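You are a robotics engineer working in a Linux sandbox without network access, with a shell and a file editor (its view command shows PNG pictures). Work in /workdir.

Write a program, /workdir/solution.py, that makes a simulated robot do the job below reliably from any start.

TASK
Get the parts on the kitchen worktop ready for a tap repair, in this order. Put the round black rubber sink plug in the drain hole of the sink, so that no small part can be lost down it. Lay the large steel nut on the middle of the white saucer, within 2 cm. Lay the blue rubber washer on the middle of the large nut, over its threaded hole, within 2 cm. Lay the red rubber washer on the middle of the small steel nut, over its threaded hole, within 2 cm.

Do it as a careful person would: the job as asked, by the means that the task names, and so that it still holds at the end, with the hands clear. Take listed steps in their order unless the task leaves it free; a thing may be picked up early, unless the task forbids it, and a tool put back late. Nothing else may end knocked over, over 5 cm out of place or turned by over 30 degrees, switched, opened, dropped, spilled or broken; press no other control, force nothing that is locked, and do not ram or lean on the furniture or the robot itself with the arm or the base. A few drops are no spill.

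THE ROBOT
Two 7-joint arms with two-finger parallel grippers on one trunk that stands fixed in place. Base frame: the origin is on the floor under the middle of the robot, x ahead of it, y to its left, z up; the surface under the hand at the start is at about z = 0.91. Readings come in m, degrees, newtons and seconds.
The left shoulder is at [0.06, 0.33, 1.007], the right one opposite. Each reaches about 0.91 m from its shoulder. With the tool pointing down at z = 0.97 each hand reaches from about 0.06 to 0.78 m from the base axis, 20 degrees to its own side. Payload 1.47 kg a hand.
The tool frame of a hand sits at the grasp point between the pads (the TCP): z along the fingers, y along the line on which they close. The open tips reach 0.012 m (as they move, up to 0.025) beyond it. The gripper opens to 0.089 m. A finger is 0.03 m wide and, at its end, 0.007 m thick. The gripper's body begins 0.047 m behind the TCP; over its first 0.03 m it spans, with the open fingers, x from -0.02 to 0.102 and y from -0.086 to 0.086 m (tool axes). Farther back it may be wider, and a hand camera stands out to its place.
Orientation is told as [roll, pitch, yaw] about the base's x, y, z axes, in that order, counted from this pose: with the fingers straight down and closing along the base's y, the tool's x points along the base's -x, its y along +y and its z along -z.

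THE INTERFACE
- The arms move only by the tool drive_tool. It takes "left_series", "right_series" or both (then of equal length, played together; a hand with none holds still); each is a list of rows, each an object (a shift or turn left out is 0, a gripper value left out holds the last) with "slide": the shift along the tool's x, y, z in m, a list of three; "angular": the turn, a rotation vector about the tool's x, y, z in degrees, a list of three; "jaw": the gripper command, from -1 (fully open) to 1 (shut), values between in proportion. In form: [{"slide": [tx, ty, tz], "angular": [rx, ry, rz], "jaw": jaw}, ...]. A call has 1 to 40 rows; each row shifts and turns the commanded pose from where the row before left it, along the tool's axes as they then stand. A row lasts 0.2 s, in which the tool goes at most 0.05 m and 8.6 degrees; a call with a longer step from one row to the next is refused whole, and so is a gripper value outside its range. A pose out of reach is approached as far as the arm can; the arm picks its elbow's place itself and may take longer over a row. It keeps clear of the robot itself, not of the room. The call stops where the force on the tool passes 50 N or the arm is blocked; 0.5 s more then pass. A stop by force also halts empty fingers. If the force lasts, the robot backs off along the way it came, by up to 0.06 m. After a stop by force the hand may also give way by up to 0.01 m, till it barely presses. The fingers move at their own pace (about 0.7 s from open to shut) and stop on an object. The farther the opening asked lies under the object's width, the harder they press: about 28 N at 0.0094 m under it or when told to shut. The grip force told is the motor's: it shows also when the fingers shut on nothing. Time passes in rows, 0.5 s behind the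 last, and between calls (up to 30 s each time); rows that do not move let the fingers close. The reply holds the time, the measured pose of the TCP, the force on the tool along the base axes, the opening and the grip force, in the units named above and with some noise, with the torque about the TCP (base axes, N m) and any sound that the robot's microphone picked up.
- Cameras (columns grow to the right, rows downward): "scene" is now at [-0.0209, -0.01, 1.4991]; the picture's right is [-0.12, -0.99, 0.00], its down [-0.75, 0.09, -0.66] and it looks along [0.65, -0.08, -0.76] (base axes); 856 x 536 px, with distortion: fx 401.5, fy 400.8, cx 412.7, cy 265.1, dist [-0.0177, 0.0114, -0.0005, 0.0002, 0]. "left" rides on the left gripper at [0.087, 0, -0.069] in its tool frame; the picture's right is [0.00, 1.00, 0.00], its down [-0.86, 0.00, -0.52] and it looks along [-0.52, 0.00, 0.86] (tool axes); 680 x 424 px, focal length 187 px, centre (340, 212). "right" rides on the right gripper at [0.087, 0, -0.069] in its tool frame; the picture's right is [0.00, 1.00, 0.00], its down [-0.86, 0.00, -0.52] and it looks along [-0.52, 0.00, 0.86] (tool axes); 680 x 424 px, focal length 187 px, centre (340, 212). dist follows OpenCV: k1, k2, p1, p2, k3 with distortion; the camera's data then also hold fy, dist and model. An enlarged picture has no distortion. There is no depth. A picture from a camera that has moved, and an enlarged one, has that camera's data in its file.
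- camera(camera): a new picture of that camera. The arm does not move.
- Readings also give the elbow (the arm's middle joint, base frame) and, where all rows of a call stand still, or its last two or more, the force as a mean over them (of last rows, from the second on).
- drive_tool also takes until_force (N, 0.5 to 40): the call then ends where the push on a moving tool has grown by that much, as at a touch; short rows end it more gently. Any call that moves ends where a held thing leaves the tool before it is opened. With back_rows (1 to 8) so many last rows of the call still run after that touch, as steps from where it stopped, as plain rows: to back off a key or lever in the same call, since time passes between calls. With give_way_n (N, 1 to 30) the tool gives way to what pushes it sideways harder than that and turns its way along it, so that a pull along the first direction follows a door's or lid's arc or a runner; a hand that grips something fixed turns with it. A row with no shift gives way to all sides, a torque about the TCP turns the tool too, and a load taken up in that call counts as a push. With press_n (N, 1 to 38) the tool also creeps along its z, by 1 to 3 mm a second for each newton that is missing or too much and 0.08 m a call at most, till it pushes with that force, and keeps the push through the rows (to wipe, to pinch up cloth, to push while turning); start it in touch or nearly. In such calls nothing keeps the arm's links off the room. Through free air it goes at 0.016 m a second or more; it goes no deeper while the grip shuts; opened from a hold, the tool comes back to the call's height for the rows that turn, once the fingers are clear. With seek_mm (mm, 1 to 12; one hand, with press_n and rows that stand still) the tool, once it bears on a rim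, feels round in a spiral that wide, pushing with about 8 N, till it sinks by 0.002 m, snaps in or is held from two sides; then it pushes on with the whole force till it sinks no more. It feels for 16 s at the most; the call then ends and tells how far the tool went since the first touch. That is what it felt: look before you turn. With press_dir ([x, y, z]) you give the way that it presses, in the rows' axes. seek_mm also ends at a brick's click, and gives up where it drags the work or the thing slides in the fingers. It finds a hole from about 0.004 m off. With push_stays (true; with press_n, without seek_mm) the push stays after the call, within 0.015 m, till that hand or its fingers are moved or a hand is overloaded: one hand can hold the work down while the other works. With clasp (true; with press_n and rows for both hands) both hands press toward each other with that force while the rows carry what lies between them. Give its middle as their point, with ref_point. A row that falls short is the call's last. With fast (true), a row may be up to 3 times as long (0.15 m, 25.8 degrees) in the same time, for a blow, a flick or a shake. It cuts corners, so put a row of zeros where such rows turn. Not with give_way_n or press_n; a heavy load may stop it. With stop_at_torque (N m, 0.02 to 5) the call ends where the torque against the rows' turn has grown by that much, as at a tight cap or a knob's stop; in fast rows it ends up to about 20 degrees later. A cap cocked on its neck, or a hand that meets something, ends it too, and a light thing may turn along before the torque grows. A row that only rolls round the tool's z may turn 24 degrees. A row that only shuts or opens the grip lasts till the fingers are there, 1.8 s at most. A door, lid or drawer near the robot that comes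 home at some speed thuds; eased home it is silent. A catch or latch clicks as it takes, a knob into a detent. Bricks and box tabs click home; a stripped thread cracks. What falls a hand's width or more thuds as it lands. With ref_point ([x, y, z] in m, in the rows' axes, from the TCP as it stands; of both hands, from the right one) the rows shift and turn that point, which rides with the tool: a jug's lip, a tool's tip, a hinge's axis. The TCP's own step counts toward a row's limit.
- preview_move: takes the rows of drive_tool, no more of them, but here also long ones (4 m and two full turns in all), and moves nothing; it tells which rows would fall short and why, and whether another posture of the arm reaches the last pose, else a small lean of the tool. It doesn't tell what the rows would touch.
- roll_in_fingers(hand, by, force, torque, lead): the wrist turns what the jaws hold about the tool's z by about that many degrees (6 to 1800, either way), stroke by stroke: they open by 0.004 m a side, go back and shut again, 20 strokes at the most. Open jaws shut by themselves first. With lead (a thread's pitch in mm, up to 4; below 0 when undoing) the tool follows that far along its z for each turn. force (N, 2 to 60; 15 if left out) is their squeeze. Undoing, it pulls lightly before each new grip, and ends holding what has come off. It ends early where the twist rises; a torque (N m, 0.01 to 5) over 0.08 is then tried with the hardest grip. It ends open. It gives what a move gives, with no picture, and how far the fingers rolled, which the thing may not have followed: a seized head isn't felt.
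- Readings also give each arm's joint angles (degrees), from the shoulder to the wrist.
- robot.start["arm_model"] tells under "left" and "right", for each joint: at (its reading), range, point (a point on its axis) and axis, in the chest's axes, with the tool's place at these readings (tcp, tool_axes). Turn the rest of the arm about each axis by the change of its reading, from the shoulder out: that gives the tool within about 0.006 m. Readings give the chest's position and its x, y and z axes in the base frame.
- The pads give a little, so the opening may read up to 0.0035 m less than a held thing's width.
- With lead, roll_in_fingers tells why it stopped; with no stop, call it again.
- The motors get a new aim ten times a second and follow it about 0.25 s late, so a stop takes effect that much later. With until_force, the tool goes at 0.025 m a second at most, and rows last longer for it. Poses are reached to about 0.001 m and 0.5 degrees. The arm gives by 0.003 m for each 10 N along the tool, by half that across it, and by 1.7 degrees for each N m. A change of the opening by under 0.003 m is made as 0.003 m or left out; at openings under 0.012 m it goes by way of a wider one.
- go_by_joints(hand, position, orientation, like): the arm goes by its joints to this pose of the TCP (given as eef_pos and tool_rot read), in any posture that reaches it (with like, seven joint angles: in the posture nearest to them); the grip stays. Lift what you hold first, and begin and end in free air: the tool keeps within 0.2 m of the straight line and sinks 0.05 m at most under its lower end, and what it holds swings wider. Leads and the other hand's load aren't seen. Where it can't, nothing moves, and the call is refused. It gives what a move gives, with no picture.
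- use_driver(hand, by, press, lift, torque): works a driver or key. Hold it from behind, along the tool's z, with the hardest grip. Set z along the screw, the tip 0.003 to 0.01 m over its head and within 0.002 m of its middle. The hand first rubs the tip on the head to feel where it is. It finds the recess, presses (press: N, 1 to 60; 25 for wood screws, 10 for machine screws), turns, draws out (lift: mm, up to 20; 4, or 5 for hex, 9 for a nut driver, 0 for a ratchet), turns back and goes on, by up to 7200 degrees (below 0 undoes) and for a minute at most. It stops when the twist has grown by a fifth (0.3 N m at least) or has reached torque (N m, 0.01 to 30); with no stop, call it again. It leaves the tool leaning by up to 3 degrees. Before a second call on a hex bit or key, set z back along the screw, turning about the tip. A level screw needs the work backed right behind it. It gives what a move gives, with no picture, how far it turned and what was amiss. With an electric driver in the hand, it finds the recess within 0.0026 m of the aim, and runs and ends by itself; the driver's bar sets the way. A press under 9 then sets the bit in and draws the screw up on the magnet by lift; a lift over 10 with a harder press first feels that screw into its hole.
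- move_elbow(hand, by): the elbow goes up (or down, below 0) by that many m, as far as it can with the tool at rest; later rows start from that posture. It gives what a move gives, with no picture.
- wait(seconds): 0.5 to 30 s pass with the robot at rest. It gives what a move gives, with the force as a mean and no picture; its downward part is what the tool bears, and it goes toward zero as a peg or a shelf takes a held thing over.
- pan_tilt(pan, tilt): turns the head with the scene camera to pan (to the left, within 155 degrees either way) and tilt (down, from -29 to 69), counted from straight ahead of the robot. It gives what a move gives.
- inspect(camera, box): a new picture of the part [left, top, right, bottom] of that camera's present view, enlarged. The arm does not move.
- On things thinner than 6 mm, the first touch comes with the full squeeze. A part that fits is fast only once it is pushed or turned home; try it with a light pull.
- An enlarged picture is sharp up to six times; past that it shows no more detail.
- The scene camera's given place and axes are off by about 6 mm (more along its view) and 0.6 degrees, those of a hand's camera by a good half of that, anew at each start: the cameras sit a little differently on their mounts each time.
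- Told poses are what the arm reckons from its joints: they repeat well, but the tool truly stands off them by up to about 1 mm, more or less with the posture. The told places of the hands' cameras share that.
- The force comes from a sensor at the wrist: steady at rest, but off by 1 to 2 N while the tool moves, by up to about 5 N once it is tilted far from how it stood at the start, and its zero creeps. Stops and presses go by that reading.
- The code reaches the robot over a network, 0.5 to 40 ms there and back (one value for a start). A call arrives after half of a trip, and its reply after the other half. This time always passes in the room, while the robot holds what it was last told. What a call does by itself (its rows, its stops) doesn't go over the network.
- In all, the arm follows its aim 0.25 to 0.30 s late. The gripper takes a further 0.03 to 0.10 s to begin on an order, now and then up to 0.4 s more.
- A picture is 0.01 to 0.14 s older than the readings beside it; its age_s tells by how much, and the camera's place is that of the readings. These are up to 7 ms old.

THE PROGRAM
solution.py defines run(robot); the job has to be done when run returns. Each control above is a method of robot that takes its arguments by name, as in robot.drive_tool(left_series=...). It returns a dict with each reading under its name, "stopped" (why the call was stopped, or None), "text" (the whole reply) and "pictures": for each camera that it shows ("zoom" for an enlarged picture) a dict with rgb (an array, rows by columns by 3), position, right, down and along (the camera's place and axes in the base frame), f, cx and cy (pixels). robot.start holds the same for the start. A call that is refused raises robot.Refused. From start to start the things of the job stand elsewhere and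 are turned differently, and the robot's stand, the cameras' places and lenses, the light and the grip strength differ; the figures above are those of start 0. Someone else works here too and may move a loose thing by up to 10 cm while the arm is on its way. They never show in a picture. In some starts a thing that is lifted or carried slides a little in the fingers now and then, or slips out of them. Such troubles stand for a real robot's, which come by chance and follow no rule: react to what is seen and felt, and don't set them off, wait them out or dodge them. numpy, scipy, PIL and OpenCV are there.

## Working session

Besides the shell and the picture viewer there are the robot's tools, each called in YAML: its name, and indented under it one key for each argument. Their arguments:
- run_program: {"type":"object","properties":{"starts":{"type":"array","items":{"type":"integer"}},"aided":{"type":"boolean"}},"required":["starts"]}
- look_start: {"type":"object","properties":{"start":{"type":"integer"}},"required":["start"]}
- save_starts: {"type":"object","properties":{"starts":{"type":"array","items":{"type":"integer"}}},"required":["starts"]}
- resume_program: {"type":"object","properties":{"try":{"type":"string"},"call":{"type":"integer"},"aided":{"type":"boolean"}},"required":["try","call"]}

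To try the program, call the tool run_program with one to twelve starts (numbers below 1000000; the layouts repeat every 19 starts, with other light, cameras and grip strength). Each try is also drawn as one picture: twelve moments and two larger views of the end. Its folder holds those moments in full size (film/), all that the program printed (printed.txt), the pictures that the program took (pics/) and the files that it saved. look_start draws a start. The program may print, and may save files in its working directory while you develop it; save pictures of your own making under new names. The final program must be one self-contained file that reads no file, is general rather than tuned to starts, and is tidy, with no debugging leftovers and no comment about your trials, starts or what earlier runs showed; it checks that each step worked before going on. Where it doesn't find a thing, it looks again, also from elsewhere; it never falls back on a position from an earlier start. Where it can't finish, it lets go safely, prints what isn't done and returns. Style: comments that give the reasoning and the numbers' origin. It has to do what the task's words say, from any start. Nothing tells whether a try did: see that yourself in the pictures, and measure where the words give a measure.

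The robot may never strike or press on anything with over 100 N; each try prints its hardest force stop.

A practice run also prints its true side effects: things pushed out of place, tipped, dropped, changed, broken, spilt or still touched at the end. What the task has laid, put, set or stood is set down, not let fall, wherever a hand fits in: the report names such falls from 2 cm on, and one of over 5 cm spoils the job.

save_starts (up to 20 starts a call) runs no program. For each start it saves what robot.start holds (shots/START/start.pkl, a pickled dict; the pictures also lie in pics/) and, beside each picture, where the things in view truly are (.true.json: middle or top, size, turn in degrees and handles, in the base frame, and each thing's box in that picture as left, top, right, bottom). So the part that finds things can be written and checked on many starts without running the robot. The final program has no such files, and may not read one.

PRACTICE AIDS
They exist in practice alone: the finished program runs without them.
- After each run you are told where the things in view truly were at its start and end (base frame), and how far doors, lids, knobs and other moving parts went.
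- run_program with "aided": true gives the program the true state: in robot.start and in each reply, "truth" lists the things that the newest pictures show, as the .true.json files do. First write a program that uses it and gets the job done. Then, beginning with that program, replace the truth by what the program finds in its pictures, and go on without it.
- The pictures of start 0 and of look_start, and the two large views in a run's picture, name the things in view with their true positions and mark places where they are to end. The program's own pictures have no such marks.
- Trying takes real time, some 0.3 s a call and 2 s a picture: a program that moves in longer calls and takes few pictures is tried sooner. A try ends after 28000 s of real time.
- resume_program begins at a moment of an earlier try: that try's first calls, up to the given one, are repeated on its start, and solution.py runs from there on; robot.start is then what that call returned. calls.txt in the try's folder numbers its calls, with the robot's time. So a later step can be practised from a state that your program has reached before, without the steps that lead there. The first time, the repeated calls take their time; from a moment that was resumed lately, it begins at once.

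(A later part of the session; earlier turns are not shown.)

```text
truly, at the end (base frame, m): sink plug middle [0.526, 0.645, 0.78], turned -85.0 degrees; sink outlet top [0.525, 0.645, 0.767], turned -90.0 degrees; m sixteen nut middle [0.524, -0.111, 0.921], turned -96.0 degrees; saucer middle [0.524, -0.112, 0.919], turned 166.0 degrees; trap washer middle [0.524, -0.111, 0.929], turned -138.0 degrees; hose washer middle [0.287, -0.171, 0.919], turned 119.0 degrees; m ten nut middle [0.287, -0.171, 0.914], turned -22.0 degrees; cutlery drawer middle [0.448, -0.44, 0.797], slid to 0.0 (shut 0.0, open 0.42); key tag middle [0.32, -0.197, 0.911], turned 0.0 degrees; dishwasher power key middle [0.248, 0.193, 0.835], slid to -0.0 (shut 0.0, open 0.003); kettle switch middle [0.58, -0.407, 0.948], turned to 0.0 degrees (shut 0.0, open 14.0); dish cloth middle [0.608, 0.405, 0.997], its own corners [[0.633, 0.37, 0.944], [0.598, 0.456, 0.957], [0.579, 0.451, 0.958], [0.611, 0.364, 0.945]], 20% lying open; dishwasher eco key middle [0.248, 0.15, 0.835], slid to -0.0 (shut 0.0, open 0.003); portion drawer middle [0.443, -0.44, 0.673], slid to 0.0 (shut 0.0, open 0.42); dishwasher quick key middle [0.248, 0.112, 0.835], slid to -0.0 (shut 0.0, open 0.003)
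truly, parts that move: tap lever turns from 0 (shut) to 28 (open) degrees: -0 at the start, -0 to -0 on the way, -0 at the end; dishwasher start key slides from 0 (shut) to 3 (open) mm: -0 at the start, -0 to -0 on the way, -0 at the end; kettle lid turns from 0 (shut) to 82 (open) degrees: -0 at the start, -0 to -0 on the way, -0 at the end; kettle switch turns from 0 (shut) to 14 (open) degrees: 0 at the start, 0 to 0 on the way, 0 at the end; cutlery drawer slides from 0 (shut) to 420 (open) mm: 0 at the start, 0 to 0 on the way, 0 at the end; portion drawer slides from 0 (shut) to 420 (open) mm: 0 at the start, 0 to 0 on the way, 0 at the end; dishwasher eco key slides from 0 (shut) to 3 (open) mm: -0 at the start, -0 to -0 on the way, -0 at the end; dishwasher quick key slides from 0 (shut) to 3 (open) mm: -0 at the start, -0 to -0 on the way, -0 at the end
Setback: it slipped out of the fingers.
The sink plug is on the drain, 0.000 m from its middle.
Setback: it slipped out of the fingers.
The large nut is on the saucer, 0.002 m from its middle.
The blue washer is on the large nut, 0.000 m from its middle.
The red washer is on the small nut, 0.001 m from its middle.

start 328: the program ran to its end; ended at 209 s after 134 calls; force stops 0; side effects: none; picture: runs/062_start328/film.png
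truly, at the start (base frame, m): sink plug middle [0.693, -0.082, 0.925], turned -66.0 degrees; sink outlet top [0.525, 0.345, 0.767], turned -90.0 degrees; m sixteen nut middle [0.298, -0.31, 0.916], turned 167.0 degrees; saucer middle [0.558, -0.339, 0.919], turned -119.0 degrees; trap washer middle [0.283, -0.432, 0.911], turned -11.0 degrees; hose washer middle [0.316, -0.501, 0.911], turned 100.0 degrees; m ten nut middle [0.412, -0.37, 0.914], turned -21.0 degrees; key tag middle [0.32, -0.447, 0.911], turned 0.0 degrees; kettle lid middle [0.661, -0.639, 1.136], turned to -0.0 degrees (shut 0.0, open 82.0); kettle middle [0.666, -0.664, 1.03], turned -78.0 degrees; kettle switch middle [0.58, -0.707, 0.948], turned to 0.0 degrees (shut 0.0, open 14.0); sponge middle [0.582, 0.6, 0.926]; dishwasher start key middle [0.248, -0.315, 0.815], slid to -0.0 (shut 0.0, open 0.003); kettle base middle [0.66, -0.635, 0.921], turned -78.0 degrees; bottle cap middle [0.715, 0.6, 1.165], turned -48.0 degrees; tea towel middle [0.021, 0.615, 1.019], its own corners [[0.029, 0.648, 0.643], [0.017, 0.59, 0.647], [-0.019, 0.6, 1.242], [0.023, 0.649, 1.228]], 4% lying open
truly, at the end (base frame, m): sink plug middle [0.525, 0.345, 0.78], turned -43.0 degrees; sink outlet top [0.525, 0.345, 0.767], turned -90.0 degrees; m sixteen nut middle [0.558, -0.339, 0.921], turned 150.0 degrees; saucer middle [0.558, -0.339, 0.919], turned -119.0 degrees; trap washer middle [0.558, -0.338, 0.929], turned 8.0 degrees; hose washer middle [0.413, -0.37, 0.919], turned 107.0 degrees; m ten nut middle [0.412, -0.37, 0.914], turned -21.0 degrees; key tag middle [0.32, -0.447, 0.911], turned 0.0 degrees; tea towel middle [0.021, 0.615, 1.019], its own corners [[0.029, 0.648, 0.643], [0.017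, 0.59, 0.647], [-0.019, 0.6, 1.242], [0.023, 0.649, 1.228]], 4% lying open; dishwasher start key middle [0.248, -0.315, 0.815], slid to -0.0 (shut 0.0, open 0.003); checked hand towel middle [-0.108, 0.621, 1.023], its own corners [[-0.215, 0.61, 0.655], [-0.053, 0.595, 0.656], [-0.126, 0.571, 1.222], [-0.098, 0.649, 1.219]], 5% lying open; cutlery drawer middle [0.448, -0.74, 0.797], slid to 0.0 (shut 0.0, open 0.42); sponge middle [0.582, 0.6, 0.926]; kettle switch middle [0.58, -0.707, 0.948], turned to 0.0 degrees (shut 0.0, open 14.0)
truly, parts that move: kettle lid turns from 0 (shut) to 82 (open) degrees: -0 at the start, -0 to -0 on the way, -0 at the end; kettle switch turns from 0 (shut) to 14 (open) degrees: 0 at the start, 0 to 0 on the way, 0 at the end; dishwasher start key slides from 0 (shut) to 3 (open) mm: -0 at the start, -0 to -0 on the way, -0 at the end; cutlery drawer slides from 0 (shut) to 420 (open) mm: 0 at the start, 0 to 0 on the way, 0 at the end; tap lever turns from 0 (shut) to 28 (open) degrees: -0 at the start, -0 to -0 on the way, -0 at the end; dishwasher rinse key slides from 0 (shut) to 3 (open) mm: -0 at the start, -0 to -0 on the way, -0 at the end; dishwasher quick key slides from 0 (shut) to 3 (open) mm: -0 at the start, -0 to -0 on the way, -0 at the end; dishwasher door turns from 0 (shut) to 89 (open) degrees: 0 at the start, 0 to 0 on the way, 0 at the end
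The sink plug is on the drain, 0.000 m from its middle.
The large nut is on the saucer, 0.000 m from its middle.
The blue washer is on the large nut, 0.001 m from its middle.
The red washer is on the small nut, 0.002 m from its middle.
```

```bash
cd /workdir; cmp solution.py /tmp/solution_ctx11b.py && cmp solution.py runs/062_start328/solution.py && echo identical; python3 -m py_compile solution.py && wc -l solution.py; grep -nE 'open\(|pickle|truth|np\.load|imread|TODO|trial|layout|run [0-9]|start [0-9]' solution.py; awk 'length>110' solution.py | wc -l; sed -n 1,60p solution.py; cat runs/056_start*/printed.txt runs/062_start*/printed.txt | grep -E 'Setback|Not done' | sort | uniq -c
```

```text
identical
1724 solution.py
0
"""Get the parts on the kitchen worktop ready for a tap repair.

The sink plug goes in the drain, the large nut on the saucer, the blue washer on the large nut and
the red washer on the small nut, in this order.

The head camera finds the sink, which places a model of the fitted kitchen. Every move is planned
against that model. A loose thing is looked for with the head and the hand cameras, and looked at
again from just above it before the fingers go down, since someone may have moved it. Heights are
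felt, not trusted. A step counts as done only when a picture shows the thing in its place.

Lengths are in metres and angles in radians. A pose is [x, y, z, heading, tilt, roll] of the
TCP. The hand's camera is on the side that the heading points to, a positive tilt swings the
fingertips that way, and a positive roll swings them to the left of it.
"""
from collections import Counter, namedtuple
from contextlib import contextmanager, suppress
from dataclasses import dataclass, field, replace
from functools import partial
from itertools import islice, product

import cv2
import numpy as np
from scipy import ndimage
from scipy.spatial.distance import cdist
from scipy.spatial.transform import Rotation

HANDS = ("left", "right")
UP = np.array([0.0, 0.0, 1.0])
DEG = np.pi / 180
RANDOM = np.random.default_rng(0)


class Setback(Exception):
    """A step did not work; the message says why."""


class Blocked(Setback):
    """A hand did not get to where it was sent."""


class NoWay(Setback):
    """No way to the goal was found, and nothing has moved."""


class NotFound(Setback):
    """A search has come to nothing."""


@contextmanager
def reported():
    """Print a setback and go on."""
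    try:
        yield
    except Setback as why:
        print(f"Setback: {why}.")


# --------------------------------------------------------------------------------------------------
# The kitchen. Sizes were triangulated from pictures; x and y count from the middle of the drain,
# z from the floor. The robot stands square to the worktop, so only the drain's place is unknown.
      8 Setback: it slipped out of the fingers.
      3 Setback: the fingers missed the large nut.
```

View /workdir/runs/062_start327/film.png

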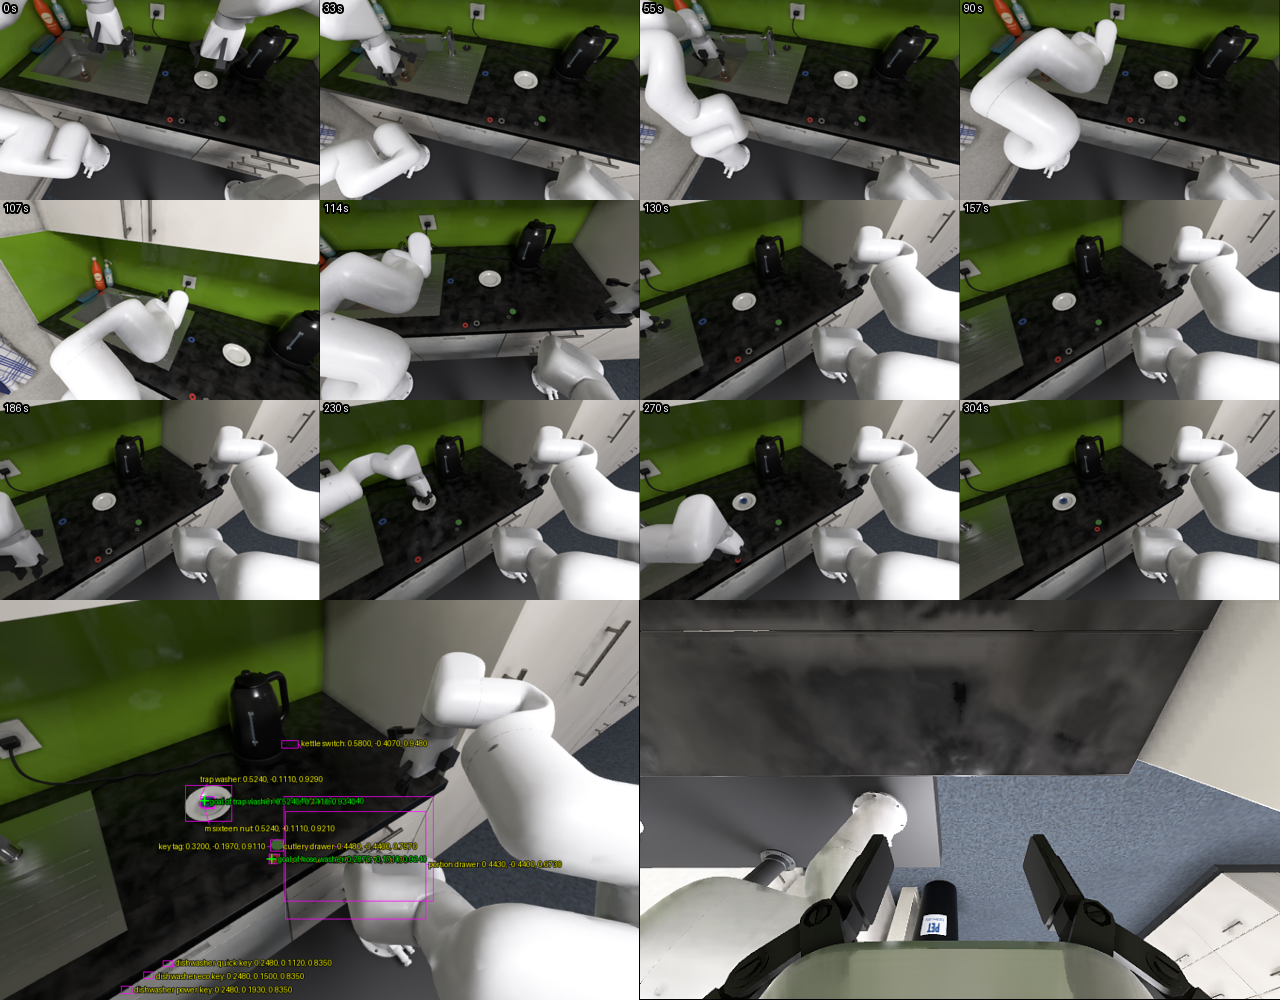

